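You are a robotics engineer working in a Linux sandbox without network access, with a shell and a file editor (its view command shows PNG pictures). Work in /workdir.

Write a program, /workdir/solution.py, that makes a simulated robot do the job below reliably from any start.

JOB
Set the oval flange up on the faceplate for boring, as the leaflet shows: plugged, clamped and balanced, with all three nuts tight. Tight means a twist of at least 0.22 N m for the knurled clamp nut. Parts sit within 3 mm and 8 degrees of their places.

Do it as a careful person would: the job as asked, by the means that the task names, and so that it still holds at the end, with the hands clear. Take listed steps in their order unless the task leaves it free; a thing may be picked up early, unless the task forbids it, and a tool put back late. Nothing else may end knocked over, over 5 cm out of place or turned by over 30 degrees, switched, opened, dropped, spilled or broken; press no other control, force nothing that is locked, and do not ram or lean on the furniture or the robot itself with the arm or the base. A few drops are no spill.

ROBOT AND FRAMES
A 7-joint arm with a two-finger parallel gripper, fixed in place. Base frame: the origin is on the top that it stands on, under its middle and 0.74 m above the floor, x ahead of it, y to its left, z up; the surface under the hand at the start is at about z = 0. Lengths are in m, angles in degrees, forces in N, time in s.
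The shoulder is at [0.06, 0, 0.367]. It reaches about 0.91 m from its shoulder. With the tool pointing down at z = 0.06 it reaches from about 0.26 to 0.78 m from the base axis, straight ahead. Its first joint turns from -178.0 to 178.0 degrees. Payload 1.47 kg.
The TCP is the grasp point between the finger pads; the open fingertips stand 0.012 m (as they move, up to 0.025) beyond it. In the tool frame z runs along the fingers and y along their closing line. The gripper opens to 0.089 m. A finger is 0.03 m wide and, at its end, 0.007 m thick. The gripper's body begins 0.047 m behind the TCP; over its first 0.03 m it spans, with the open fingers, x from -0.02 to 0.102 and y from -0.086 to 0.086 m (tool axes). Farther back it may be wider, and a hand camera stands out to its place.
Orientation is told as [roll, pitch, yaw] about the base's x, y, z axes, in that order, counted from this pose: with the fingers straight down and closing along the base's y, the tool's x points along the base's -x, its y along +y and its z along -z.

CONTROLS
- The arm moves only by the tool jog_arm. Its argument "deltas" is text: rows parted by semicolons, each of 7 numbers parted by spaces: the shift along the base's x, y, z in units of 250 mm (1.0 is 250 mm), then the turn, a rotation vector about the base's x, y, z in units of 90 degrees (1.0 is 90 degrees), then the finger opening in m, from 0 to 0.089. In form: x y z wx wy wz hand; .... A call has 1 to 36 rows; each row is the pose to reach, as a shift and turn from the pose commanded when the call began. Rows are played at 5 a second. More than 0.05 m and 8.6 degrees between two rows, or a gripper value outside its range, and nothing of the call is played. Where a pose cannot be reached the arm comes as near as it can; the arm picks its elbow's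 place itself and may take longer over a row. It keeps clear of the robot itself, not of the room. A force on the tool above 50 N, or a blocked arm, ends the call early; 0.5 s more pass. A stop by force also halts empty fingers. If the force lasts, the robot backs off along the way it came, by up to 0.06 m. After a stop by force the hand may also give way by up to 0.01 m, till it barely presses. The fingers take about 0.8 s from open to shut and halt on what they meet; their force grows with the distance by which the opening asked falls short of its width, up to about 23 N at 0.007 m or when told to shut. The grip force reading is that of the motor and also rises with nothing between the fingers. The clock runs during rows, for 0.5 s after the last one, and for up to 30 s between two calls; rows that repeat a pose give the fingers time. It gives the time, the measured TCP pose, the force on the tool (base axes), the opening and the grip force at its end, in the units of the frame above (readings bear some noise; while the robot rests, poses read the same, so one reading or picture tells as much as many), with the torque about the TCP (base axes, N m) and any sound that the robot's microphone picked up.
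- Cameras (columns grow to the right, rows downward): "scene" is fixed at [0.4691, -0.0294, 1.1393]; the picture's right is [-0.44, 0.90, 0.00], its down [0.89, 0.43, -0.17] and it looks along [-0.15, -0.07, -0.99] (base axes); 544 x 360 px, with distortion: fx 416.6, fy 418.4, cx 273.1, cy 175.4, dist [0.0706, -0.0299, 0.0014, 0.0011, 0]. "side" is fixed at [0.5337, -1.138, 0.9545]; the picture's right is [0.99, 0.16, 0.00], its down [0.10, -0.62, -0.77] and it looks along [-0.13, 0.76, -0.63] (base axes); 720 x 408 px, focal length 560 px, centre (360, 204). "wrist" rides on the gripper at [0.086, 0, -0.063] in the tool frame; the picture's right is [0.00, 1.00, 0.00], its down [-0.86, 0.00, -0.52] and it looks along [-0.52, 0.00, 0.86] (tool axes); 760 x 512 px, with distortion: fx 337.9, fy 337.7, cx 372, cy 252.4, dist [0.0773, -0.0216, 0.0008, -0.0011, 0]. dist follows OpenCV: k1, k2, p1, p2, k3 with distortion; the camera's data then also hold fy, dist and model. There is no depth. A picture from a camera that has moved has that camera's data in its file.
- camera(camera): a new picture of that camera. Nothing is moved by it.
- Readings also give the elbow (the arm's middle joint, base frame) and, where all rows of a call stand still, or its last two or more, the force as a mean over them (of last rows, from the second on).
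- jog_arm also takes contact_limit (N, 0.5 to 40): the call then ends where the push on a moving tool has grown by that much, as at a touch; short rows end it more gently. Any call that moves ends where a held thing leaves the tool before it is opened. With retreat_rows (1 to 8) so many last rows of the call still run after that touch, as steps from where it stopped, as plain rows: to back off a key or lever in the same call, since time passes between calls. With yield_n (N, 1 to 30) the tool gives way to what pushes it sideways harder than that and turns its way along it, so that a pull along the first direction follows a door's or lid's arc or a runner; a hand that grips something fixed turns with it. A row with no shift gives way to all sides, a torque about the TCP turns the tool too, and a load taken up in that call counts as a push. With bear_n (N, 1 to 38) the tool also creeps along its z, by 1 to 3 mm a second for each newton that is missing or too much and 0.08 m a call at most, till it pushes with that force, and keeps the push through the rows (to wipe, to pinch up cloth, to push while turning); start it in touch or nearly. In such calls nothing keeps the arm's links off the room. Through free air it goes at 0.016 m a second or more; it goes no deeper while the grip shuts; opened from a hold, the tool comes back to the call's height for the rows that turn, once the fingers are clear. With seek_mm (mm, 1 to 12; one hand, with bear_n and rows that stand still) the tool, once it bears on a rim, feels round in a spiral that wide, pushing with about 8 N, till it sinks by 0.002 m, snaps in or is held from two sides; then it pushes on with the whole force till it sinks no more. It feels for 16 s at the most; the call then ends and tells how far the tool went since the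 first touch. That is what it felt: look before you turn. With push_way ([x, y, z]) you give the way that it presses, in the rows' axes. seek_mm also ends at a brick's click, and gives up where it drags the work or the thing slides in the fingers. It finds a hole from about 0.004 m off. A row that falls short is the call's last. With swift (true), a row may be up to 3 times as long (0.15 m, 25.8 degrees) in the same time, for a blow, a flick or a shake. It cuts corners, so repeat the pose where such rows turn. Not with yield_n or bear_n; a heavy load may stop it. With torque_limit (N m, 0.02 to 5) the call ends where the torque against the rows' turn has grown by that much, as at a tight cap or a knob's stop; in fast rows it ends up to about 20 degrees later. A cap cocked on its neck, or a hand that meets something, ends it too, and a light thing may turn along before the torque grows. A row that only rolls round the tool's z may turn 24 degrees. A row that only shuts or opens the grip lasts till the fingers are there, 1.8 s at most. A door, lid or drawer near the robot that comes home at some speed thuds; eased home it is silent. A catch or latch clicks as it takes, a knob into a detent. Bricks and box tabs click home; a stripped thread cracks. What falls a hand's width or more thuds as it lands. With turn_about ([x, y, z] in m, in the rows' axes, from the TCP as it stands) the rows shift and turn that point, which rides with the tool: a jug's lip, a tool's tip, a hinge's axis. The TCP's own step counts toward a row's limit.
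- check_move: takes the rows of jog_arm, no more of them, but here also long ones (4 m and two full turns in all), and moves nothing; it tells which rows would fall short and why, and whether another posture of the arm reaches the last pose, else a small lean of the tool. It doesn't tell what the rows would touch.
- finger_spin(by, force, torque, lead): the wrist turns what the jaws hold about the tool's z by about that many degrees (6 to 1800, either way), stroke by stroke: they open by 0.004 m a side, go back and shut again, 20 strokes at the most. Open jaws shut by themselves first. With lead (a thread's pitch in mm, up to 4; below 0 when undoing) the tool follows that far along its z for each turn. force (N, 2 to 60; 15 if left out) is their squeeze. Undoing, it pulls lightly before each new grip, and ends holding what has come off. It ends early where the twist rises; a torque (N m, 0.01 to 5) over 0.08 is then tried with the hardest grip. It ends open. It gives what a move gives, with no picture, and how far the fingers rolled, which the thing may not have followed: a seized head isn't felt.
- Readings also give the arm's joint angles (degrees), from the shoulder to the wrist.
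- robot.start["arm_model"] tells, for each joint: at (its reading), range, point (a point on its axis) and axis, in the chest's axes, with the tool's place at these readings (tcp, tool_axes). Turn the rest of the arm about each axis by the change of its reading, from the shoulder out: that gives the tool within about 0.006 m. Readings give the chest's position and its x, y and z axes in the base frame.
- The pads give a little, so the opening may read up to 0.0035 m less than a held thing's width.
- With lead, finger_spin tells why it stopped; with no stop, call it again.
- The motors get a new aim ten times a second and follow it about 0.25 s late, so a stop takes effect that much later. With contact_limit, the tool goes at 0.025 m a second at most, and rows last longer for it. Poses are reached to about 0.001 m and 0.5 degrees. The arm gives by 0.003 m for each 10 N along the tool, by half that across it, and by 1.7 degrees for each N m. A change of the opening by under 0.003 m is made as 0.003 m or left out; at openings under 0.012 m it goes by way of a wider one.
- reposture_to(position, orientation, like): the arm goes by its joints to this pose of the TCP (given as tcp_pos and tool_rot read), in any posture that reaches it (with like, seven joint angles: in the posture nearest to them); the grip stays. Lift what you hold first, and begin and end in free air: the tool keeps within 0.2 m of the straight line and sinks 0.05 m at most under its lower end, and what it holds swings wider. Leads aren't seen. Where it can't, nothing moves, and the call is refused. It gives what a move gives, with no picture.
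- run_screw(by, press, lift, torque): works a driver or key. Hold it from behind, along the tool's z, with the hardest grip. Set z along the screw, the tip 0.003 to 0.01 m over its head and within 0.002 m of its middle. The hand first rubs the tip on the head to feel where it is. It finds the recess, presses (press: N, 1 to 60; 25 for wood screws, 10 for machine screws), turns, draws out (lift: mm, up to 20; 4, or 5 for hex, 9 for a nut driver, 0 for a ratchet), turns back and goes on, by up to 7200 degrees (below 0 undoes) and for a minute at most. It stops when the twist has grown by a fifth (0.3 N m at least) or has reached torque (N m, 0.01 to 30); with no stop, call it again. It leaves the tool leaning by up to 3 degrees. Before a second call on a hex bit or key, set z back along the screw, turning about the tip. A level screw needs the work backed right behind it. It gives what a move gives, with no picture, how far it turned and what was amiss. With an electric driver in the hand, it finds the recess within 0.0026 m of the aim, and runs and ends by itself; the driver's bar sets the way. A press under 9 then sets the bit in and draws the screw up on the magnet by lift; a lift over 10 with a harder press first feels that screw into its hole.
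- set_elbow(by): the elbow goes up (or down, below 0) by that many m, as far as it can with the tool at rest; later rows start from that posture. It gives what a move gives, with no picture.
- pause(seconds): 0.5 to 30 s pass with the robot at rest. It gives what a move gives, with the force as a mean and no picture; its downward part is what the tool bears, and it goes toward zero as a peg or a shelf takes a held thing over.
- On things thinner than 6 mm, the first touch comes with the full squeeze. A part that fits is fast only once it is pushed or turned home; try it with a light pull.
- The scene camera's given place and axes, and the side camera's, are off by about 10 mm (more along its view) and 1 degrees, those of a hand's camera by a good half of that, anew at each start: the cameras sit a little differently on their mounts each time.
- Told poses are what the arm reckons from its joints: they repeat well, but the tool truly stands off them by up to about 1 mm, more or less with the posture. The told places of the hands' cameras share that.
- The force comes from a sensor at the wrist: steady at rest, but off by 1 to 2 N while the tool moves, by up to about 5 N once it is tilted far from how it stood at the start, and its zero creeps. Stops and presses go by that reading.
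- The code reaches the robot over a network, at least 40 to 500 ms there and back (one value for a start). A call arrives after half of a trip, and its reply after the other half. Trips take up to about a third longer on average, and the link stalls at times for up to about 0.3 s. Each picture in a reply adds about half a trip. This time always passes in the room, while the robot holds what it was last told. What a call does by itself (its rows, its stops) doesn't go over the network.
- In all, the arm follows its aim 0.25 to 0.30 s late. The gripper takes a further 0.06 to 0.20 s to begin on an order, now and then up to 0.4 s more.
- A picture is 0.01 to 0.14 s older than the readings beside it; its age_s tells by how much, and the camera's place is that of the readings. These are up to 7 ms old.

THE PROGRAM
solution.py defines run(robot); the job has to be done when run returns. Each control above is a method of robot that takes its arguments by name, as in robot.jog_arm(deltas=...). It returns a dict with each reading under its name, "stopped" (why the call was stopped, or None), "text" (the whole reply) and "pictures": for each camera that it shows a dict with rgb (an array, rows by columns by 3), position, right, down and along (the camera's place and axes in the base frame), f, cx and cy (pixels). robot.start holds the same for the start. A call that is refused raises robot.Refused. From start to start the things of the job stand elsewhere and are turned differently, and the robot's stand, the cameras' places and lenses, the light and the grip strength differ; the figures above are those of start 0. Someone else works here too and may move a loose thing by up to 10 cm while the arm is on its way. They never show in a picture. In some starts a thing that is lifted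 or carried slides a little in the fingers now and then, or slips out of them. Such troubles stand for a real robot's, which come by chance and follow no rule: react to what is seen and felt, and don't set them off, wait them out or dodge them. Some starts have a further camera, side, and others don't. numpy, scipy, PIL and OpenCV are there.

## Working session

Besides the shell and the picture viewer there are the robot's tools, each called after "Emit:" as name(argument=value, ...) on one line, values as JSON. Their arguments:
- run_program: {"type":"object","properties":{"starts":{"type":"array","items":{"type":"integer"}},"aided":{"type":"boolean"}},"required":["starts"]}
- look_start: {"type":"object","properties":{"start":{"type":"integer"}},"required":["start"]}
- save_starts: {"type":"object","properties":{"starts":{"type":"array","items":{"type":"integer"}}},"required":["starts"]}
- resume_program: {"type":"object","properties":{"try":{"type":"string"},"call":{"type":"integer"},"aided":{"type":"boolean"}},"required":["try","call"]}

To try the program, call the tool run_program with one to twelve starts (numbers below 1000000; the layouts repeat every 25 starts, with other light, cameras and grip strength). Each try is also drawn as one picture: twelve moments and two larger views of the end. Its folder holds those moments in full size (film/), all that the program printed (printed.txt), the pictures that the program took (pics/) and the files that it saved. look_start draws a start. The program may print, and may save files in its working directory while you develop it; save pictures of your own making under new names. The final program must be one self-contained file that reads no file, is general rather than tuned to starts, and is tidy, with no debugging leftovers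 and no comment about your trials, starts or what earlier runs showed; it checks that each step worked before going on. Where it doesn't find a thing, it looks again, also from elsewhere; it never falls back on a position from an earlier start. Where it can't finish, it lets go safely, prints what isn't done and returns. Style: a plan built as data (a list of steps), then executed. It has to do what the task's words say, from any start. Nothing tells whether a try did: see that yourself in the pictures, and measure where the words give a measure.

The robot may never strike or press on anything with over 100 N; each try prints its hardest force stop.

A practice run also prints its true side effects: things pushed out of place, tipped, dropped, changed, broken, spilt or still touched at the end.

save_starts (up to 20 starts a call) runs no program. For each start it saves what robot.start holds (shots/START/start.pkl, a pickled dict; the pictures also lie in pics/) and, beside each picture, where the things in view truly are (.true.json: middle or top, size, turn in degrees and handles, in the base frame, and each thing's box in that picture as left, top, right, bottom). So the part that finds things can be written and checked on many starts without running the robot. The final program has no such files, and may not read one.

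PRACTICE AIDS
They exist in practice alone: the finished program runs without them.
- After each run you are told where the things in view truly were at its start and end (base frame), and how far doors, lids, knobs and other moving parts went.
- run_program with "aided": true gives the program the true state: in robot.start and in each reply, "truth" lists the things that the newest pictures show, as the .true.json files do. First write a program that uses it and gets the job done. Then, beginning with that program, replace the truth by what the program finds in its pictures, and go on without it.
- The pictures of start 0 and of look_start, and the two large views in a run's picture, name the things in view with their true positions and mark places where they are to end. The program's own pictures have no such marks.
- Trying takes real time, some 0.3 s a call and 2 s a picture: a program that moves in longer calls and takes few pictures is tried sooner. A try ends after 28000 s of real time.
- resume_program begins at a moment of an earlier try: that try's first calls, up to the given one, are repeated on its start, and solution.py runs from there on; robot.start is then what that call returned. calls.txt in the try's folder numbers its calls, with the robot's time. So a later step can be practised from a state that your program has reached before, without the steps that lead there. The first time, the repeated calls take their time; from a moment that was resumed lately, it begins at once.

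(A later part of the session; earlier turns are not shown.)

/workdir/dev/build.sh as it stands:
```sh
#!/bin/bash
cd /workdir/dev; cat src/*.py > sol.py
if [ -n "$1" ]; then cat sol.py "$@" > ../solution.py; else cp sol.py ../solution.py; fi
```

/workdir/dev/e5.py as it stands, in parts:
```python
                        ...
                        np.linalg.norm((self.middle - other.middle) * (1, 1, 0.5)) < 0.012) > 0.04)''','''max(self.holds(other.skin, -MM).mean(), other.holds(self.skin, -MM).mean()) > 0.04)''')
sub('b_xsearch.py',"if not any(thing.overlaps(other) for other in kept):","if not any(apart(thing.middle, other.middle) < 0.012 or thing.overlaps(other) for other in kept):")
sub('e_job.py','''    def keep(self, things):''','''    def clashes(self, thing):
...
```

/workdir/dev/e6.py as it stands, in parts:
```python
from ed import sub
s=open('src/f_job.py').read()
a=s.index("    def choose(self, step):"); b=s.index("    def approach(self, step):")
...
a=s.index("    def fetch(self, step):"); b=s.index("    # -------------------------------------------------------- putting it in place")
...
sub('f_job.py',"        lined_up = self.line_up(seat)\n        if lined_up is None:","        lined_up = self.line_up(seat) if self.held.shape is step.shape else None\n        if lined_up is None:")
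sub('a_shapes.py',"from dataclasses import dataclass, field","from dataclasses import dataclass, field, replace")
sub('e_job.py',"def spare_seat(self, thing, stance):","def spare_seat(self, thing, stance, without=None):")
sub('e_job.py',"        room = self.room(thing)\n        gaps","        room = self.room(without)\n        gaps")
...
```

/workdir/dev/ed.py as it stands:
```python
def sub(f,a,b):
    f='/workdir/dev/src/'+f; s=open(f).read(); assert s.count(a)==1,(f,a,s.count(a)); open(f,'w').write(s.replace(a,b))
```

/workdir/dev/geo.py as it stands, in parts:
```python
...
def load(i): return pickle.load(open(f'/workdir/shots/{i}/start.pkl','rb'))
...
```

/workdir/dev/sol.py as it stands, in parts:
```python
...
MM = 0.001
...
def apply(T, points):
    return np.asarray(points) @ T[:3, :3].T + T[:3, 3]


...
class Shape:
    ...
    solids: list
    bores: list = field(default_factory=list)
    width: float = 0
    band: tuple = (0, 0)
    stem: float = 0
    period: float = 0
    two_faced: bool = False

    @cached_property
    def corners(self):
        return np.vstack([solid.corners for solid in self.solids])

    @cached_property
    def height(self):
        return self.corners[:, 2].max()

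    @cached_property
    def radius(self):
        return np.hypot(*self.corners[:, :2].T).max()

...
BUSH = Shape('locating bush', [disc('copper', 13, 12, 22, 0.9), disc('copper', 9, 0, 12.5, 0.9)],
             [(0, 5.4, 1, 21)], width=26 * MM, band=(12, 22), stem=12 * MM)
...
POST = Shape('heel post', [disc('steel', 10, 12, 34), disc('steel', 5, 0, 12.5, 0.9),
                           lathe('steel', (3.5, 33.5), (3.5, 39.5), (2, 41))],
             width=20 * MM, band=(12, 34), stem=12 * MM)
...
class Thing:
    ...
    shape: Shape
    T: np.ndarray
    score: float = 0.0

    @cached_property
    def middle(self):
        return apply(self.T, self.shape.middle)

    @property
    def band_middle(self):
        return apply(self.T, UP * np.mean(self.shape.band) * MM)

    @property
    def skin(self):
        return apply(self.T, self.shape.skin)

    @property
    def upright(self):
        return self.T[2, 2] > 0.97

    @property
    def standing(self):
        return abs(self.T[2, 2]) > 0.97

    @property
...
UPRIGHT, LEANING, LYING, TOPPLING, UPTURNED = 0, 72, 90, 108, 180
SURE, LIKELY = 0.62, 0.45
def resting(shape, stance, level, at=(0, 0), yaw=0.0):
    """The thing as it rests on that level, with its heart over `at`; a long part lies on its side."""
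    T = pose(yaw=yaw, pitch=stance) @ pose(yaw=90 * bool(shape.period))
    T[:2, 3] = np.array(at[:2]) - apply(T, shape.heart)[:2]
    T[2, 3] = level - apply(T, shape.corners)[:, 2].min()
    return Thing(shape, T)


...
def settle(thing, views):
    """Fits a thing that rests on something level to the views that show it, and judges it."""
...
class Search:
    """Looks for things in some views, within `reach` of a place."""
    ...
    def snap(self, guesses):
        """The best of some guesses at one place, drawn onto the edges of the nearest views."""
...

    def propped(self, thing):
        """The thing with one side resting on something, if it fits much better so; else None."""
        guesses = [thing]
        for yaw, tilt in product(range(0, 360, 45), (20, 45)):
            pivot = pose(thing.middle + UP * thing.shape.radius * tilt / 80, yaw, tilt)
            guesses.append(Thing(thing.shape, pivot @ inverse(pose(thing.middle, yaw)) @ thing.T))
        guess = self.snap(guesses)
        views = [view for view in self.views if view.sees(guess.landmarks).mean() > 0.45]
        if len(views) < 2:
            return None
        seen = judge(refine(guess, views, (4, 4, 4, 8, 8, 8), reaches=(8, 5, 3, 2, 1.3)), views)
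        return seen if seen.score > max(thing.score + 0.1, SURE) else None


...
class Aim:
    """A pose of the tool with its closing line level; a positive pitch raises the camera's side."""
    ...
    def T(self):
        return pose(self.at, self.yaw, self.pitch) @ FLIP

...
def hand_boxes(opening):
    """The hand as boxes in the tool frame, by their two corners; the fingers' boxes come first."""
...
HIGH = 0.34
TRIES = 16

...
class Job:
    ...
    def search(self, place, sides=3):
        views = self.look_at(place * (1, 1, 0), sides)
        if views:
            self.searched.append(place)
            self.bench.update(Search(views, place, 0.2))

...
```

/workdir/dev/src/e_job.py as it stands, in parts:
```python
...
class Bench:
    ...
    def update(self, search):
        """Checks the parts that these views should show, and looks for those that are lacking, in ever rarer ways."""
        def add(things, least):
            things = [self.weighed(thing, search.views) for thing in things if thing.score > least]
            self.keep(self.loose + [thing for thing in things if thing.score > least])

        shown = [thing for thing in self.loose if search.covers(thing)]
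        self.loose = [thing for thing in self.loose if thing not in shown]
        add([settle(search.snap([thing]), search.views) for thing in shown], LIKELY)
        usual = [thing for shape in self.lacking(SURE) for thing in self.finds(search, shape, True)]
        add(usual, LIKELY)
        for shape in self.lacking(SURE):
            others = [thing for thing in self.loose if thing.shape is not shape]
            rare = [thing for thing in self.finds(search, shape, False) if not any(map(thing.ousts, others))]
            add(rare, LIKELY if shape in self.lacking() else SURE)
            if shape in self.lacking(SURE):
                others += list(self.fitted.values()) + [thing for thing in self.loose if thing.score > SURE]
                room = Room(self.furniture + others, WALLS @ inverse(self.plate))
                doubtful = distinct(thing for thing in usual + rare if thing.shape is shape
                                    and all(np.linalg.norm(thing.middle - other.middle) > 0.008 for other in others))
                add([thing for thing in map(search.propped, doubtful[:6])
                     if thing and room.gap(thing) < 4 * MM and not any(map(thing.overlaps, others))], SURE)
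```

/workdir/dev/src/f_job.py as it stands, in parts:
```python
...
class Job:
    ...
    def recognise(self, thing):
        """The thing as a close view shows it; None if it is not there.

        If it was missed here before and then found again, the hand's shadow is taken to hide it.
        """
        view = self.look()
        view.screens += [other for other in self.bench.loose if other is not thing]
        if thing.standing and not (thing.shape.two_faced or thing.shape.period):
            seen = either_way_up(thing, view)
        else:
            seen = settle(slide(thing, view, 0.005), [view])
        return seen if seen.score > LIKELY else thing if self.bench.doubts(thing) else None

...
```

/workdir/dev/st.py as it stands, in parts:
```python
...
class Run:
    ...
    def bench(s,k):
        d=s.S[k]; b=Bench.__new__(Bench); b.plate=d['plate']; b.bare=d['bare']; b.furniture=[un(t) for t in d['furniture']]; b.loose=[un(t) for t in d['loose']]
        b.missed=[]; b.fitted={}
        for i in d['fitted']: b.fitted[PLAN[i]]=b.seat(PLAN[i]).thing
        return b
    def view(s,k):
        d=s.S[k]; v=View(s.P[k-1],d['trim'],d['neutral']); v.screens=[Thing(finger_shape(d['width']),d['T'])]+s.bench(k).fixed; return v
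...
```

View /workdir/pics/m2.png

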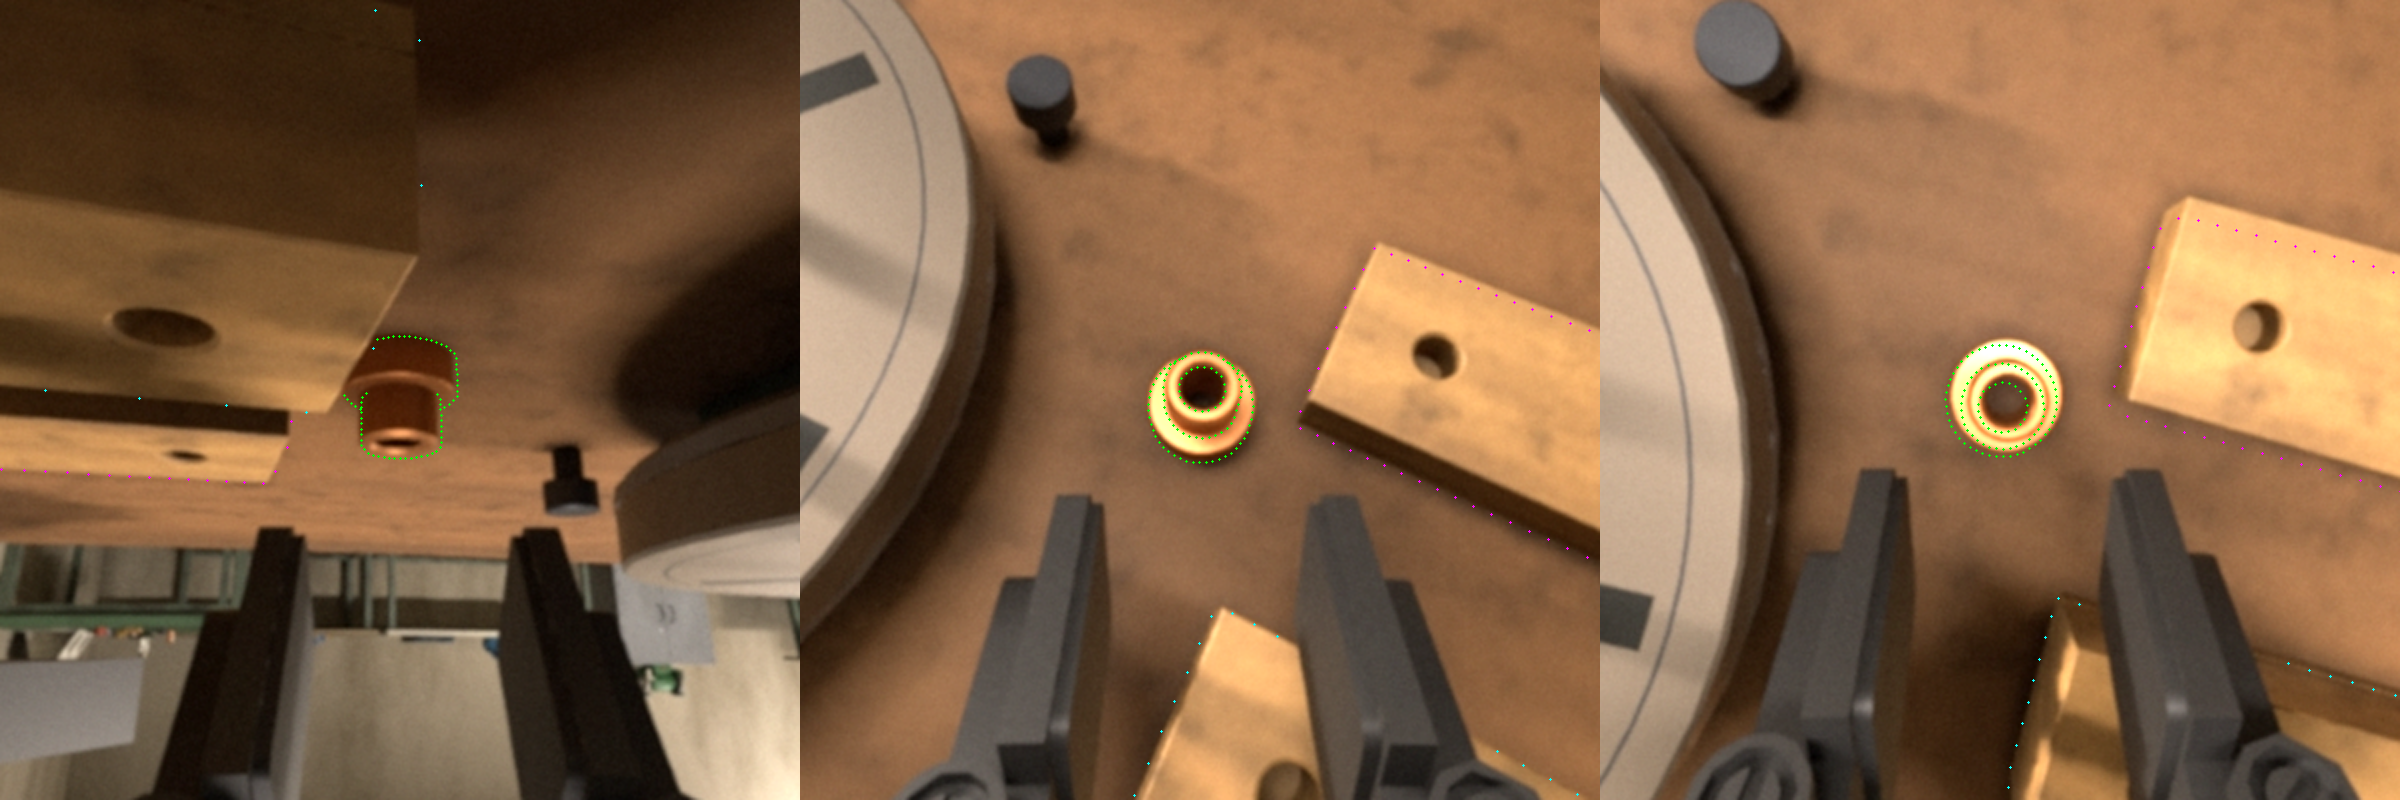

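```bash
cd /workdir/dev; cat > w3.py <<'E'
from st import *
R=Run('035_start532')
for k,at,yaw,pitch,bush in ((23,(342.7,-6.3,32.4),240,-38,(336.5,-16)),(28,(341.2,-2.2,32.8),70,52,(336.2,-16.9)),(37,(338.9,-15.3,34.8),60,30,(335.3,-21.6))):
    b=R.bench(k); a=Aim(np.array(at)/1000,yaw,pitch)
    things=b.fixed+[t for t in b.loose if t.shape is not BUSH]+[resting(BUSH,180,0,np.array(bush)/1000)]
    boxes=hand_boxes(0.032); c,h=boxes.mean(1),(boxes[:,1]-boxes[:,0])/2
    print('pic',k)
    for t in things:
        loc=(t.skin-a.at)@a.T[:3,:3]
        d=np.sqrt((np.maximum(abs(loc[:,None]-c)-h,0)**2).sum(2)); m=d.min(0)
        if m.min()<0.012: print('  ',t.shape.name,(m*1000).round(1),'at',(loc[d.min(1).argmin()]*1000).round(1))
    print('   floor',((apply(a.T,c)[:,2]-h@abs(a.T[2,:3]))*1000).round(1))
E
python3 w3.py; grep -n -i "rack\|pushed\|side" ../runs/035_start532/*.txt | grep -v "^../runs/035_start532/log" | head
```

```text
pic 23
   faceplate [26.5 65.5 21.  65.5 10.2 65.8 11.2 49.1 32.2] at [ -3.1  50.1 -14.9]
   low rack [40.6  1.6 42.1 11.2 53.7 33.4 60.  92.6 90.7] at [  1.7 -24.6  24.5]
   oval flange [121.  127.2 108.3 115.3  99.4 107.1  91.1   6.2  66.1] at [111.2  25.4 -80.2]
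   locating bush [ 3.6  2.7 10.4  9.7 30.1 29.7 57.3 83.9 87.3] at [  5.1 -13.5  25.5]
   floor [ 3.8  3.8 17.2 17.2 34.9 34.9 57.1 24.5 65.4]
pic 28
   low rack [ 0.8 39.8  9.4 41.2 28.  52.8 49.1 90.7 79.6] at [-10.8  23.8  24.5]
   tall rack [31.8 34.4 14.1 21.   8.8 18.2 16.4 63.3 15.2] at [-25.2  12.7 -27. ]
   locating bush [ 3.6  3.3 12.1 11.5 32.  31.8 59.5 87.9 89.5] at [-12.6 -13.   25.7]
   floor [ 5.9  5.9 16.3 16.3 29.5 29.5 46.  92.9 44.7]
pic 37
   faceplate [64.3 25.3 64.3 19.8 64.4  8.5 19.5 65.7 36.5] at [ -4.4 -48.4 -15.5]
   low rack [ 2.8 41.8  7.9 42.5 30.7 52.6 58.  90.7 88.7] at [-9.3 25.8 24.2]
   locating bush [ 3.4  3.2 10.   9.9 30.1 30.1 57.7 87.  87.7] at [ -6.7 -13.   25.8]
   floor [  6.    6.   20.8  20.8  40.5  40.5  65.5 107.2  79. ]
```

```bash
cd /workdir/dev; rm -rf src_035; cp -r src src_035; python3 - <<'E'
from ed import sub
sub('b_xsearch.py','''    def propped(self, thing):''','''    def overturned(self, things):
        """Those of the likely things that stand on the bench and have a wrong side up, fitted with that side up."""
        return [settle(self.snap([resting(thing.shape, UPTURNED, 0, thing.middle)]), self.views) for thing in things
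                if thing.score > LIKELY and thing.T[2, 3] < 3 * MM and not (thing.shape.two_faced or thing.shape.period)]

    def propped(self, thing):''')
sub('e_job.py','''        add(usual, LIKELY)
''','''        add(usual + search.overturned(usual), LIKELY)
''')
sub('e_job.py','TRIES = 16','TRIES = 20')
E
./build.sh; cat t13.py; cat > w4.py <<'E'
from st import *
R=Run('035_start532')
sh=lambda t:'%s%.0f%s'%(t.shape.name.split()[-1][:3],t.score*100,'' if t.upright else '*')
for ks in ((16,17,18),(24,25,26),(29,30,31),(34,35,36),(38,39,40)):
    b=R.bench(ks[0]); b.loose=[t for t in b.loose if t.shape is not BUSH]
    b.update(Search([R.view(k) for k in ks],np.array([.3366,-.017,0]),.2))
    print(ks,[(sh(t),(t.middle*1000).round().tolist()) for t in b.loose if t.shape in (BUSH,POST)])
E
python3 w4.py; grep -n "post" ../runs/035_start532/log.txt | head -12 | cut -c1-220; awk 'length>120' sol.py
```

```text
from tr import *
import time,sys
for i in map(int,sys.argv[1:]):
    V=views(i); t0=time.time(); B=Bench(CAL[i][1],V); T=truth(i); C=B.loose
    print(i,'t',round(time.time()-t0),[(f.shape.name[:4],round(f.score,2)) for f in B.furniture[5:] if f.score],len(C),len(B.bare),' | '.join(s.name.split()[-1][:4]+' '+' '.join('%d%s'%(100*c.score,'' if s is NUT or any(x is s and np.linalg.norm(t['centre']-c.middle)<.005 for x,t in T) else '?') for c in C if c.shape is s) for s in PARTS),
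    'missed',[(s.name,t['centre'],[(c.middle.round(3),c.T[2,2].round(2)) for c in C if c.shape is s and apart(t['centre'],c.middle)<.05]) for s,t in T if not any(c.shape is s and apart(t['centre'],c.middle)<.004 for c in C)])
    pickle.dump((B.plate,[(t.shape.name,t.T) for t in B.furniture],[(t.shape.name,t.T,t.score) for t in B.loose],B.bare),open(f'bench{i%25}.pkl','wb'))
import resource; print('rss',resource.getrusage(0).ru_maxrss//1000)
(16, 17, 18) [('bus78*', [336.0, -18.0, 11.0]), ('pos70*', [341.0, 308.0, 9.0]), ('pos67', [359.0, 219.0, 20.0])]
(24, 25, 26) [('bus85*', [337.0, -17.0, 11.0]), ('pos73', [360.0, 219.0, 20.0]), ('pos70*', [341.0, 308.0, 9.0])]
(29, 30, 31) [('bus86*', [337.0, -20.0, 11.0]), ('pos73', [360.0, 219.0, 20.0]), ('pos70*', [341.0, 308.0, 9.0])]
(34, 35, 36) [('bus86*', [337.0, -21.0, 11.0]), ('pos70*', [341.0, 308.0, 9.0]), ('pos69', [360.0, 218.0, 20.0])]
(38, 39, 40) [('bus86*', [329.0, -68.0, 11.0]), ('pos70*', [341.0, 308.0, 9.0]), ('pos69', [360.0, 218.0, 20.0])]
487:> choose first heel post = Grasp(0.8 post([358.3 219.9 20.4] z[-0.0, -0.0, 1.0] y0 s0.73) Aim([358.3 219.9 38.4] y220 tw184 p0.0) o32)  
492:> recognise post([358.3 219.9 20.4] z[-0.0, -0.0, 1.0] y0 s0.73) = post([358.5 219.9 20.5] z[-0.0, 0.0, 1.0] y0 s0.72)  
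496:> fetch first heel post = None post([0.0 -0.0 18.0] z[-0.0, 0.0, -1.0] y40 s0.00) 
499:! line_up seat Trouble the heel post has left the fingers
512:> recover first heel post the heel post has left the fingers = None  
513:> choose first heel post = Grasp(0.8 post([403.9 153.9 20.2] z[0.0, 0.0, 1.0] y0 s0.76) Aim([403.9 153.9 38.2] y200 tw176 p0.0) o32)  
518:> recognise post([403.9 153.9 20.2] z[0.0, 0.0, 1.0] y0 s0.76) = post([403.9 154.7 20.3] z[0.0, 0.0, 1.0] y-0 s0.74)  
522:> fetch first heel post = None post([-0.0 0.0 18.0] z[0.0, -0.0, -1.0] y20 s0.00) 
526:> measure_hold  = None post([0.4 0.2 18.0] z[-0.0, 0.0, -1.0] y20 s0.63) 
544:> check first heel post = True  
545:> do first heel post = None  cpu5
546:> choose second heel post = Grasp(2.1 post([340.0 308.3 9.5] z[0.5, 0.87, 0.01] y75 s0.79) Aim([341.2 310.4 27.5] y240 tw192 p0.0) o32)  
                if thing.score > LIKELY and thing.T[2, 3] < 3 * MM and not (thing.shape.two_faced or thing.shape.period)]Traceback (most recent call last):
  File "<stdin>", line 11, in <module>
  File "/workdir/dev/ed.py", line 2, in sub
    f='/workdir/dev/src/'+f; s=open(f).read(); assert s.count(a)==1,(f,a,s.count(a)); open(f,'w').write(s.replace(a,b))
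                                                      ^^^^^^^^^^^^^
AssertionError: ('/workdir/dev/src/e_job.py', 'TRIES = 16', 0)
```

```bash
cd /workdir/dev; python3 - <<'E'
from ed import sub
sub('b_xsearch.py','''        return [settle(self.snap([resting(thing.shape, UPTURNED, 0, thing.middle)]), self.views) for thing in things
                if thing.score > LIKELY and thing.T[2, 3] < 3 * MM and not (thing.shape.two_faced or thing.shape.period)]
''','''        return [settle(self.snap([resting(thing.shape, UPTURNED, 0, thing.middle)]), self.views) for thing in things
                if thing.score > LIKELY and thing.T[2, 3] < 3 * MM and thing.shape.reversible]
''')
sub('f_job.py','TRIES = 16','TRIES = 20')
sub('f_job.py','if thing.standing and not (thing.shape.two_faced or thing.shape.period):','if thing.standing and thing.shape.reversible:')
sub('a_shapes.py','''    @cached_property
    def corners(self):
        return np.vstack([solid.corners for solid in self.solids])
''','''    @property
    def reversible(self):
        """Whether it is a round part that may stand on its wrong end."""
        return not (self.two_faced or self.period)

    @cached_property
    def corners(self):
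        return np.vstack([solid.corners for solid in self.solids])
''')
sub('b_xsearch.py','"""Those of the likely things that stand on the bench and have a wrong side up, fitted with that side up."""','"""The likely ones of these things on the bench, fitted as if they stood on their wrong end."""')
E
./build.sh; awk 'length>120' sol.py
(python3 t13.py 25 26 27 28 29 30 > /tmp/a.txt 2>&1 &  python3 t13.py 31 32 33 34 35 36 > /tmp/b.txt 2>&1; wait); cat /tmp/a.txt /tmp/b.txt | sed -E 's/\[\(.low.*\)\] ([0-9]+) [0-9]+ /\1 /' | cut -c1-260
```

```text
25 t 20 [('tall', 0.82), ('low ', 0.78), ('wash', 0.7)] 19 794 bush 79 74 | butt 81 78 | flan 80 | plug 75 74 | post 69 68 | clam 90 90 | weig 96 | weig 94 | wash 86 85 84 | nut 91 90 90 missed []
26 t 16 19 bush 89 79 | butt 86 82 | flan 85 | plug 78 78 | post 78 75 | clam 91 91 | weig 96 | weig 95 | wash 87 87 83 | nut 93 89 88 missed []
27 t 16 [('tall', 0.86), ('wash', 0.73), ('low ', 0.63)] 19 740 bush 85 76 | butt 84 79 | flan 82 | plug 83 82 | post 69 68 | clam 93 91 | weig 97 | weig 96 | wash 87 87 83 | nut 93 90 88 missed []
28 t 19 19 bush 85 85 | butt 84 80 | flan 83 | plug 78 75 | post 71 71 | clam 93 92 | weig 97 | weig 96 | wash 88 86 86 | nut 91 91 88 missed []
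29 t 19 [('tall', 0.7), ('low ', 0.7), ('wash', 0.62)] 19 754 bush 71 70 | butt 78 69 | flan 77 | plug 77 75 | post 64 64 | clam 90 81 | weig 94 | weig 92 | wash 82 82 80 | nut 87 83 82 missed []
30 t 18 [('wash', 0.85), ('tall', 0.81), ('low ', 0.53)] 19 915 bush 85 78 | butt 85 67 | flan 85 | plug 85 81 | post 74 72 | clam 93 93 | weig 97 | weig 96 | wash 87 83 83 | nut 91 90 81 missed []
rss 470
31 t 20 [('tall', 0.84), ('low ', 0.8), ('wash', 0.73)] 19 801 bush 85 81 | butt 82 80 | flan 83 | plug 80 80 | post 78 75 | clam 89 84 | weig 96 | weig 96 | wash 87 86 86 | nut 93 92 92 missed []
32 t 31 19 bush 87 87 | butt 88 86 | flan 84 | plug 79 76 | post 72 70 | clam 93 92 | weig 96 | weig 96 | wash 86 85 84 | nut 94 93 88 missed []
33 t 19 [('tall', 0.84), ('wash', 0.84), ('low ', 0.78)] 19 881 bush 88 84 | butt 84 82 | flan 84 | plug 84 82 | post 79 75 | clam 94 91 | weig 97 | weig 96 | wash 89 88 87 | nut 93 92 82 missed []
34 t 20 19 bush 88 84 | butt 83 74 | flan 81 | plug 76 74 | post 79 73 | clam 93 92 | weig 97 | weig 96 | wash 88 87 83 | nut 93 90 90 missed []
35 t 18 [('tall', 0.87), ('low ', 0.82), ('wash', 0.78)] 19 833 bush 80 78 | butt 87 83 | flan 81 | plug 82 81 | post 80 76 | clam 93 91 | weig 96 | weig 96 | wash 85 85 82 | nut 92 90 90 missed []
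36 t 14 [('tall', 0.82), ('wash', 0.8), ('low ', 0.75)] 19 839 bush 87 77 | butt 83 82 | flan 77 | plug 82 80 | post 72 69 | clam 91 91 | weig 96 | weig 96 | wash 86 86 84 | nut 93 92 90 missed []
rss 479
```

```bash
cd /workdir/dev; python3 - <<'E'
import pickle
for i in range(12):
    _,_,L,_=pickle.load(open(f'bench{i}.pkl','rb')); print(i,[n for n,T,s in L if T[2,2]<0.99],end=' ')
E
echo; cat t15.py; (timeout 550 python3 t15.py 0 1 2 3 4 5 > /tmp/a.txt 2>&1 &  timeout 550 python3 t15.py 6 7 8 9 10 11 > /tmp/b.txt 2>&1; wait); cat /tmp/a.txt /tmp/b.txt | cut -c1-240
```

```text
0 [] 1 [] 2 [] 3 [] 4 [] 5 [] 6 [] 7 ['heel post'] 8 [] 9 [] 10 [] 11 [] 
from tr import *
import time,sys
SH={s.name:s for s in list(globals().values()) if isinstance(s,Shape)}
def bench(i):
    p,f,l,bare=pickle.load(open(f'bench{i}.pkl','rb')); B=Bench.__new__(Bench); B.plate=p; B.bare=bare[(abs(apply(inverse(p),bare)[:,:2])<BENCH_SIZE/2-0.11).all(1)]; B.fitted={}; B.missed=[]
    B.furniture=[Thing(SH[n],T) for n,T in f]; B.loose=[Thing(SH[n],T,s) for n,T,s in l if s>.5]; return B
def job(i):
    J=Job.__new__(Job); J.bench=bench(i); J.shunned=[]; J.held=None; return J
if __name__=='__main__':
  for i in map(int,sys.argv[1:]):
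    J=job(i); B=J.bench; at=gaze(B.plate[:3,3],.25,azimuth(B.plate[:3,3])+300,0); out=[]; t0=time.time()
    for step in PLAN:
      for k in range(3):
        seat=B.seat(step); t1=time.time()
        g=J.choose(step)
        if g is None:
            L=[t for t in B.loose if t.shape is step.shape]
            out.append(f'{step.what} NONE{[t.middle.round(3) for t in L]}')
            if L: B.loose.remove(L[0])
            break
        t=g.thing; r1=B.room().route(at,g.aim.backed(APPROACH),g.opening,None); B.loose.remove(t)
        held=in_hand(t,g.aim); c,a,d=placing(B.room(),seat,held,g.aim.yaw); spare=''
        if a is None:
            for stance in (UPRIGHT,LYING,TOPPLING):
                seat=B.spare_seat(t,stance); c,a,d=placing(B.room(),seat,held,g.aim.yaw)
                if a: break
            spare='>B'; th=carried(held,a); B.loose.append(resting(t.shape,stance,0,th.middle,heading(th.T[:3,1])-90 if stance==UPRIGHT else heading(th.T[:3,2])))
        r2=B.room().route(g.way_out[-1],a.shifted(seat.hover),t.shape.width,held); at=a.backed(.06)
        out.append('%s%s %.0f p%d%s%s%s'%(step.what.split()[-1][:3],spare,g.cost,g.aim.pitch,'' if r1 else ' R1!','' if r2 else ' R2!',' T%.0f'%(time.time()-t1) if time.time()-t1>3 else ''))
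        if not spare: break
      B.fitted[step]=B.seat(step).thing
    print(i,'t%.0f'%(time.time()-t0),'|'.join(out),flush=True)
0 t19 bus 3 p0|bus 4 p0|but 4 p0|but 4 p0|fla 2 p-10|plu 2 p-10|plu 2 p-10|pos 1 p0|pos 2 p0|str 4 p0|str 3 p0|wei 2 p0|wei 2 p0|was 4 p10|was 3 p0|was 4 p0|nut 2 p0|nut 2 p0|nut 2 p0
1 t24 bus 3 p0|bus 5 p-10|but 3 p0|but 4 p0|fla 3 p0|plu 2 p0|plu 1 p0|pos 1 p0|pos 1 p0|str 4 p0|str 3 p0|wei 2 p0|wei 1 p0|was 3 p0|was 3 p10|was 7 p10 T4|nut 2 p0|nut>B 4 p20 T3|nut 2 p0|nut>B 6 p30|nut 2 p0
2 t19 bus 3 p0|bus 11 p-30|but 3 p0|but 3 p0|fla 1 p0|plu 1 p0|plu 1 p0|pos 2 p-10|pos 1 p0|str 4 p0|str 4 p0|wei 2 p0|wei 2 p0|was 3 p0|was 3 p10|was 5 p10 T3|nut 2 p0|nut 2 p0|nut>B 3 p20|nut 2 p0
3 t15 bus 3 p0|bus 3 p0|but 3 p0|but 3 p0|fla 1 p0|plu 1 p0|plu 1 p0|pos 1 p0|pos 1 p0|str 5 p0|str 3 p0|wei 3 p10|wei 9 p38|was 3 p0|was 3 p10|was 4 p0|nut 2 p0|nut 2 p0|nut>B 5 p30|nut 2 p0
4 t30 bus 3 p0|bus 3 p0|but 3 p0|but 4 p0|fla 2 p0|plu 1 p0|plu 1 p0|pos 2 p-10|pos 1 p0|str 4 p0|str 4 p0|wei 2 p0|wei 2 p0|was 3 p0|was 3 p0|was 4 p0|nut 2 p0 T5|nut>B 3 p20 T5|nut 2 p0|nut>B 4 p20|nut 2 p0
5 t41 bus 3 p0|bus 7 p-20 T4|but 4 p0|but 5 p-10 T6|fla 2 p-10|plu 1 p0|plu 1 p0|pos 1 p0|pos 4 p-10|str 3 p0|str 4 p0|wei 4 p10|wei 2 p0|was 3 p0|was 3 p0|was 4 p0|nut 2 p0|nut>B 3 p-20 T8|nut 2 p0 T4|nut>B 3 p20 T4|nut 3 p0
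6 t28 bus 5 p-10|bus 6 p-10 T3|but 4 p0|but 4 p0|fla 1 p0|plu 3 p-10|plu 1 p0|pos 1 p0|pos 3 p-10|str 4 p0|str 4 p0|wei 8 p20 T5|wei 2 p0|was 3 p0|was 3 p0|was 4 p0|nut 2 p0|nut 2 p0|nut 2 p0
7 t16 bus 4 p0|bus 3 p0|but 4 p0|but 4 p0|fla 1 p0|plu 1 p0|plu 1 p0|pos 1 p0|pos>B 2 p0|pos 12 p-45|str 4 p0|str 4 p0|wei 2 p0|wei 4 p10|was 3 p10|was 3 p10|was 4 p0|nut 2 p0|nut 2 p0|nut 2 p0
8 t13 bus 3 p0|bus 3 p0|but 3 p0|but 4 p0|fla 1 p0|plu 1 p0|plu 1 p0|pos 2 p0|pos 2 p0|str 3 p0|str 8 p-10|wei 2 p0|wei 2 p0|was 3 p0|was 3 p0|was 4 p0|nut 2 p0|nut 2 p0|nut 2 p0
9 t20 bus 3 p0|bus 3 p0|but 5 p0|but 6 p0 T3|fla 1 p-10|plu 2 p-10|plu 3 p-10 T4|pos 1 p0|pos 1 p0|str 3 p0|str 7 p0|wei 2 p0|wei 8 p30|was 3 p0|was 3 p0|was 4 p0|nut 2 p0|nut 4 p0|nut 2 p0
10 t20 bus 3 p0|bus 3 p0|but 3 p0|but 3 p0|fla 1 p0|plu 1 p0|plu 1 p0|pos 1 p0|pos 1 p0|str 4 p0|str 4 p0|wei 1 p0|wei 2 p0|was 3 p0|was 3 p10|was 6 p10|nut 2 p0|nut>B 7 p38|nut 2 p0|nut>B 5 p30|nut 2 p0
11 t19 bus 3 p0|bus 11 p-30|but 3 p0|but 6 p0|fla 1 p0|plu 1 p0|plu 1 p0|pos 2 p0|pos 1 p0|str 4 p0|str 3 p0|wei 2 p0|wei 5 p20|was 3 p10|was 4 p10|was 8 p20 T3|nut 2 p0|nut 2 p0|nut 2 p0
```

```bash
cd /workdir/dev; cat src/d_arm.py; sed -n 1,94p src/a_shapes.py; sed -n 205,312p src/a_shapes.py
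```

```text
# ---------------------------------------------------------------- the arm

class Trouble(Exception):
    """A step did not go as it should and may be tried again; `lost` is where its part was last known."""

    def __init__(self, message, lost=None):
        super().__init__(message)
        self.lost = lost


class GiveUp(Exception):
    """The job cannot be finished."""


class Arm:
    """Moves the tool and takes pictures; keeps track of the commanded pose and opening."""

    def __init__(self, robot):
        self.robot = robot
        self.reading = robot.start
        self.opening = min(robot.start['grip_width'], WIDEST)
        self.trim, self.neutral = np.eye(4), np.zeros(2)
        self.mounts = []
        self.take_bearings(self.measured)

    @property
    def width(self):
        return self.reading['grip_width']

    @property
    def measured(self):
        T = pose(self.reading['tcp_pos'])
        T[:3, :3] = Rotation.from_euler('xyz', self.reading['tool_rot'], degrees=True).as_matrix()
        return T @ FLIP

    @property
    def contorted(self):
        """Whether the elbow or the wrist has swung far out of the arm's plane."""
        joints = self.reading['joint angles']
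        return abs(joints[2]) > 30 or abs(joints[4]) > 80

    def holds(self, shape):
        return -4 * MM < self.width - shape.width < 2.5 * MM

    def take_bearings(self, T):
        """Counts further moves from this pose, with the yaw wound as the wrist's joints are."""
        joints = self.reading['joint angles']
        near = 180 + azimuth(T[:3, 3]) - joints[6] - joints[4] * np.cos(np.radians(joints[5]))
        self.T, self.aim = T, Aim.of(T, near)

    def rows(self, aims, opening):
        """The poses as the text of a call; the turns run on past a half turn."""
        rows, last = [], np.zeros(3)
        for aim in aims:
            turn = Rotation.from_matrix(aim.T[:3, :3] @ self.T[:3, :3].T).as_rotvec(degrees=True)
            if np.linalg.norm(turn - last) > 180:
                turn *= 1 - 360 / np.linalg.norm(turn)
            rows.append(' '.join(f'{value:.5f}' for value in (*(aim.at - self.T[:3, 3]) / 0.25, *turn / 90, opening)))
            last = turn
        return ';'.join(rows)

    def jog(self, aims, opening=None, **options):
        """Plays one call of rows; tells whether it ran to its end."""
        self.opening = self.opening if opening is None else float(np.clip(opening, 0, WIDEST))
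        self.reading = self.robot.jog_arm(deltas=self.rows(aims, self.opening), **options)
        missed = np.linalg.norm(self.measured[:3, 3] - aims[-1].at) > 5 * MM
        if self.reading['stopped'] or missed or {'bear_n', 'yield_n'} & set(options):
            self.take_bearings(self.measured)
            return False
        self.T, self.aim = aims[-1].T, aims[-1]
        return True

    def follow(self, waypoints, opening=None, step=0.045, **options):
        """Goes through the waypoints; tells whether nothing stopped the arm."""
        aims = spaced([self.aim] + list(waypoints), step, 8.0) + [waypoints[-1]]
        while aims:
            count = 1
            while count < min(len(aims), 36) and aims[count].turn_from(self.aim) < 130:
                count += 1
            if not self.jog(aims[:count], opening, **options):
                return False
            aims = aims[count:]
        return True

    def grip(self, opening):
        self.jog([self.aim] * 2, opening)

    def falls_short(self, waypoints):
        """Whether the robot says that it cannot follow these waypoints."""
        aims = waypoints[:-3:len(waypoints) // 30 + 1] + waypoints[-3:]
        try:
            return 'would fall short' in self.robot.check_move(deltas=self.rows(aims, self.opening))['text']
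        except self.robot.Refused:
            return True

    def spin(self, **options):
        """Spins what is between the fingers; tells why that stopped, if it did."""
        self.reading = self.robot.finger_spin(**options)
        self.opening = self.width
        self.take_bearings(self.measured)
        return self.reading['stopped'] or ''

    def straighten(self, aim):
        """Goes by the joints to this pose, elbow up and the wrist wound as the aim is; tells whether it did."""
        like = [azimuth(aim.at), -10, 0, 128, 0, 61 - aim.pitch, 180 - aim.twist]
        try:
            self.reading = self.robot.reposture_to(position=aim.at.tolist(), like=like,
                                                   orientation=[0, aim.pitch, wrap(aim.yaw)])
        except self.robot.Refused:
            return False
        self.take_bearings(self.measured)
        return True

    def look(self):
        """A view from the hand camera. Its told place is steadier than the readings, so moves count from it."""
        view = View(self.robot.camera(camera='wrist')['pictures']['wrist'], self.trim, self.neutral)
        self.mounts.append(inverse(self.measured) @ view.told)
        mount = np.mean(self.mounts, axis=0)
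        mount[:3, :3] = Rotation.from_matrix(mount[:3, :3]).as_matrix()
        self.take_bearings(view.told @ inverse(mount))
        view.screens = [Thing(finger_shape(self.width), self.T)]
        return view


"""Sets the oval flange up on the faceplate for boring, in the order of the leaflet.

The hand camera is calibrated on the faceplate, and the bench is surveyed. Then each step of
PLAN fetches one part, fits it and checks it. Things are found by matching their outlines and
colours to the pictures. Lengths are in m and angles in degrees, but drawings are in mm.
"""
import re
from contextlib import suppress
from copy import copy
from dataclasses import dataclass, field
from functools import cache, cached_property
from itertools import product

import cv2
import numpy as np
from scipy.ndimage import map_coordinates, maximum_filter
from scipy.optimize import least_squares
from scipy.spatial import ConvexHull, cKDTree
from scipy.spatial.transform import Rotation

MM = 0.001


# ---------------------------------------------------------------- poses

def pose(at=(0, 0, 0), yaw=0.0, pitch=0.0):
    """A 4x4 pose: pitched about y, then turned about z, then shifted."""
    (cy, cp), (sy, sp) = np.cos(np.radians((yaw, pitch))), np.sin(np.radians((yaw, pitch)))
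    return np.array([[cy * cp, -sy, cy * sp, at[0]], [sy * cp, cy, sy * sp, at[1]], [-sp, 0, cp, at[2]], [0, 0, 0, 1]])


def nudge(six):
    """A 4x4 pose from a shift and a rotation vector in radians."""
    T = np.eye(4)
    T[:3, :3] = cv2.Rodrigues(np.array(six[3:], float))[0]
    T[:3, 3] = six[:3]
    return T


def zoom(centre, factor):
    return pose(centre) @ np.diag([factor, factor, factor, 1]) @ pose(-centre)


def apply(T, points):
    return np.asarray(points) @ T[:3, :3].T + T[:3, 3]


def inverse(T):
    return np.linalg.inv(T)


def heading(vector):
    return np.degrees(np.arctan2(vector[1], vector[0]))


def towards(angle):
    return np.array([np.cos(np.radians(angle)), np.sin(np.radians(angle)), 0.0])


def wrap(angle, period=360):
    return (angle + period / 2) % period - period / 2


def apart(a, b):
    """The distance between two points, seen from above."""
    return np.hypot(a[0] - b[0], a[1] - b[1])


UP = np.array([0.0, 0.0, 1.0])


# ---------------------------------------------------------------- shapes

class Solid:
    """A convex body of one colour, given by its corners."""

    def __init__(self, corners, colour=None):
        self.corners = np.asarray(corners, float) * MM
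        self.colour = colour
        self.hull = ConvexHull(self.corners)
        self.planes = np.unique(self.hull.equations.round(6), axis=0)

    def blocks(self, points, eye):
        """Which of the points this body hides from the eye."""
        normals, offsets = self.planes[:, :3].T, self.planes[:, 3]
        depth = -(points @ normals + offsets + 0.2 * MM)
        slope = (eye - points) @ normals
        cut = depth / np.where(slope == 0, 1e-12, slope)
        return np.where(slope < 0, cut, 0).max(1) < np.where(slope >= 0, cut, 1).min(1)

    def skin(self, spacing):
        """Points spread over the surface, about that far apart."""
        points = [self.corners]
        for a, b, c in self.corners[self.hull.simplices]:
NUT = Shape('clamp nut', [disc('brass', 15, 6, 18), disc('brass', 10, 0, 6.5)], [(0, 5.2, 1, 17)],
            width=30 * MM, band=(6, 18))
PARTS = [BUSH, BUTTON, FLANGE, PLUG, POST, STRAP, LARGE_WEIGHT, SMALL_WEIGHT, WASHER, NUT]

LOW_RACK = Shape('low rack', [block((-95, 95), (-22.5, 22.5), (0, 20), 'pine')], period=180)
TALL_RACK = Shape('tall rack', [block((-95, 95), (-22.5, 22.5), (0, 30), 'pine')], period=180)
HOLDER = Shape('washer holder', [block((-70, 70), (-21, 21), (0, 12), 'pine')], period=180)
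PEGS = Shape('pegs', [slab(None, circle(4.5, x, 12), 12, 26) for x in (-48, 0, 48)])
PEG_SHOULDER = 20 * MM
SHEET = Shape('leaflet', [Solid([(x, y, z) for x in (-210, 210) for y, z in ((0, 1), (2, 1), (153, 258), (155, 258))])])
PROP = Shape('leaflet prop', [Solid([(x, y, z) for x in (-175, 175) for y, z in ((4, 0), (200, 0), (150, 240))])])
STAND = Shape('robot stand', [block((-140, 135), (-135, 210), (70, 100)), slab(None, circle(110), 0, 70),
                              slab(None, circle(75), 100, 400), slab(None, circle(40) + (-110, 150), 100, 600)])

# The faceplate's frame lies in its face, with x towards the outer bush hole. It stands in the middle of
# the bench, which has walls along two sides; these are given as planes in that frame.
FACE_HEIGHT = 46 * MM
FACEPLATE = Shape('faceplate', [slab('steel', circle(110, count=90), -22, 0)])
BENCH_SIZE = np.array([1.3, 0.8])
WALLS = np.array([[0, -1, 0, 0.42], [1, 0, 0, 0.7]])
STUDS = [(40, 44, 49), (40, -44, 49), (-72, 0, 45)]
STUD_SHAPES = Shape('studs', [slab('steel', circle(5, count=12) + (x, y), 0, top) for x, y, top in STUDS])


def face_marks():
    """The scribed rings and the edges of the slots: points, directions across, and which are lines."""
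    points, across, lines = [], [], []
    for radius in (55, 100):
        ring = circle(1, count=90)
        points += list(ring * radius)
        across += list(ring)
        lines += [True] * len(ring)
    for angle in (180, 125, -125):
        u, v = towards(angle)[:2], towards(angle + 90)[:2]
        edges = [(r * u + 5 * side * v, side * v) for r in np.linspace(39, 93, 16) for side in (1, -1)]
        edges += [(r * u + s * v, side * u) for r, side in ((36, -1), (96, 1)) for s in np.linspace(-3, 3, 5)]
        points += [point for point, _ in edges]
        across += [normal for _, normal in edges]
        lines += [False] * len(edges)
    return at_height(np.array(points), 0) * MM, at_height(np.array(across), 0), np.array(lines)


MARKS, MARKS_ACROSS, MARK_IS_LINE = face_marks()


@dataclass(eq=False)
class Thing:
    """A shape at a place, and how well that matched the picture."""
    shape: Shape
    T: np.ndarray
    score: float = 0.0

    @cached_property
    def middle(self):
        return apply(self.T, self.shape.middle)

    @property
    def band_middle(self):
        return apply(self.T, UP * np.mean(self.shape.band) * MM)

    @property
    def skin(self):
        return apply(self.T, self.shape.skin)

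    @property
    def upright(self):
        return self.T[2, 2] > 0.97

    @property
    def standing(self):
        return abs(self.T[2, 2]) > 0.97

    @property
    def landmarks(self):
        """Points just inside the main body."""
        corners = self.shape.solids[0].corners
        return apply(self.T, 0.2 * corners.mean(0) + 0.8 * corners[::len(corners) // 16 or 1])

    def turned(self, yaw):
        return Thing(self.shape, pose(self.middle, yaw) @ pose(-self.middle) @ self.T)

    def holds(self, points, margin):
        """Which of the points lie within that margin of the thing's bodies, bores included."""
        points = apply(inverse(self.T), points)
        return np.any([(points @ solid.planes[:, :3].T + solid.planes[:, 3]).max(1) < margin
                       for solid in self.shape.solids], axis=0)

    def overlaps(self, other):
        return (apart(self.middle, other.middle) < self.shape.radius + other.shape.radius + 0.02
                and max(self.holds(other.skin, -MM).mean(), other.holds(self.skin, -MM).mean()) > 0.04)

    def ousts(self, other):
        """Whether the two cannot both lie loose where they seem to."""
        return apart(self.middle, other.middle) < 0.012 or self.overlaps(other)

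    def hides(self, points, eye):
        """Which of the points this thing hides from the eye."""
        rays, way = points - eye, self.middle - eye
        nearest = rays * np.clip(rays @ way / (rays * rays).sum(1), 0, 1)[:, None]
        if np.linalg.norm(nearest - way, axis=1).min() > self.shape.bulk:
            return np.zeros(len(points), bool)
        back = inverse(self.T)
        points, eye = apply(back, points), apply(back, eye)
        return np.any([solid.blocks(points, eye) for solid in self.shape.solids], axis=0)
```

```bash
cd /workdir/dev; ./build.sh; cp sol.py sol_036.py; cmp sol.py ../solution.py && python3 -c "import ast;ast.parse(open('/workdir/solution.py').read())"
```

```text
(no output)
```

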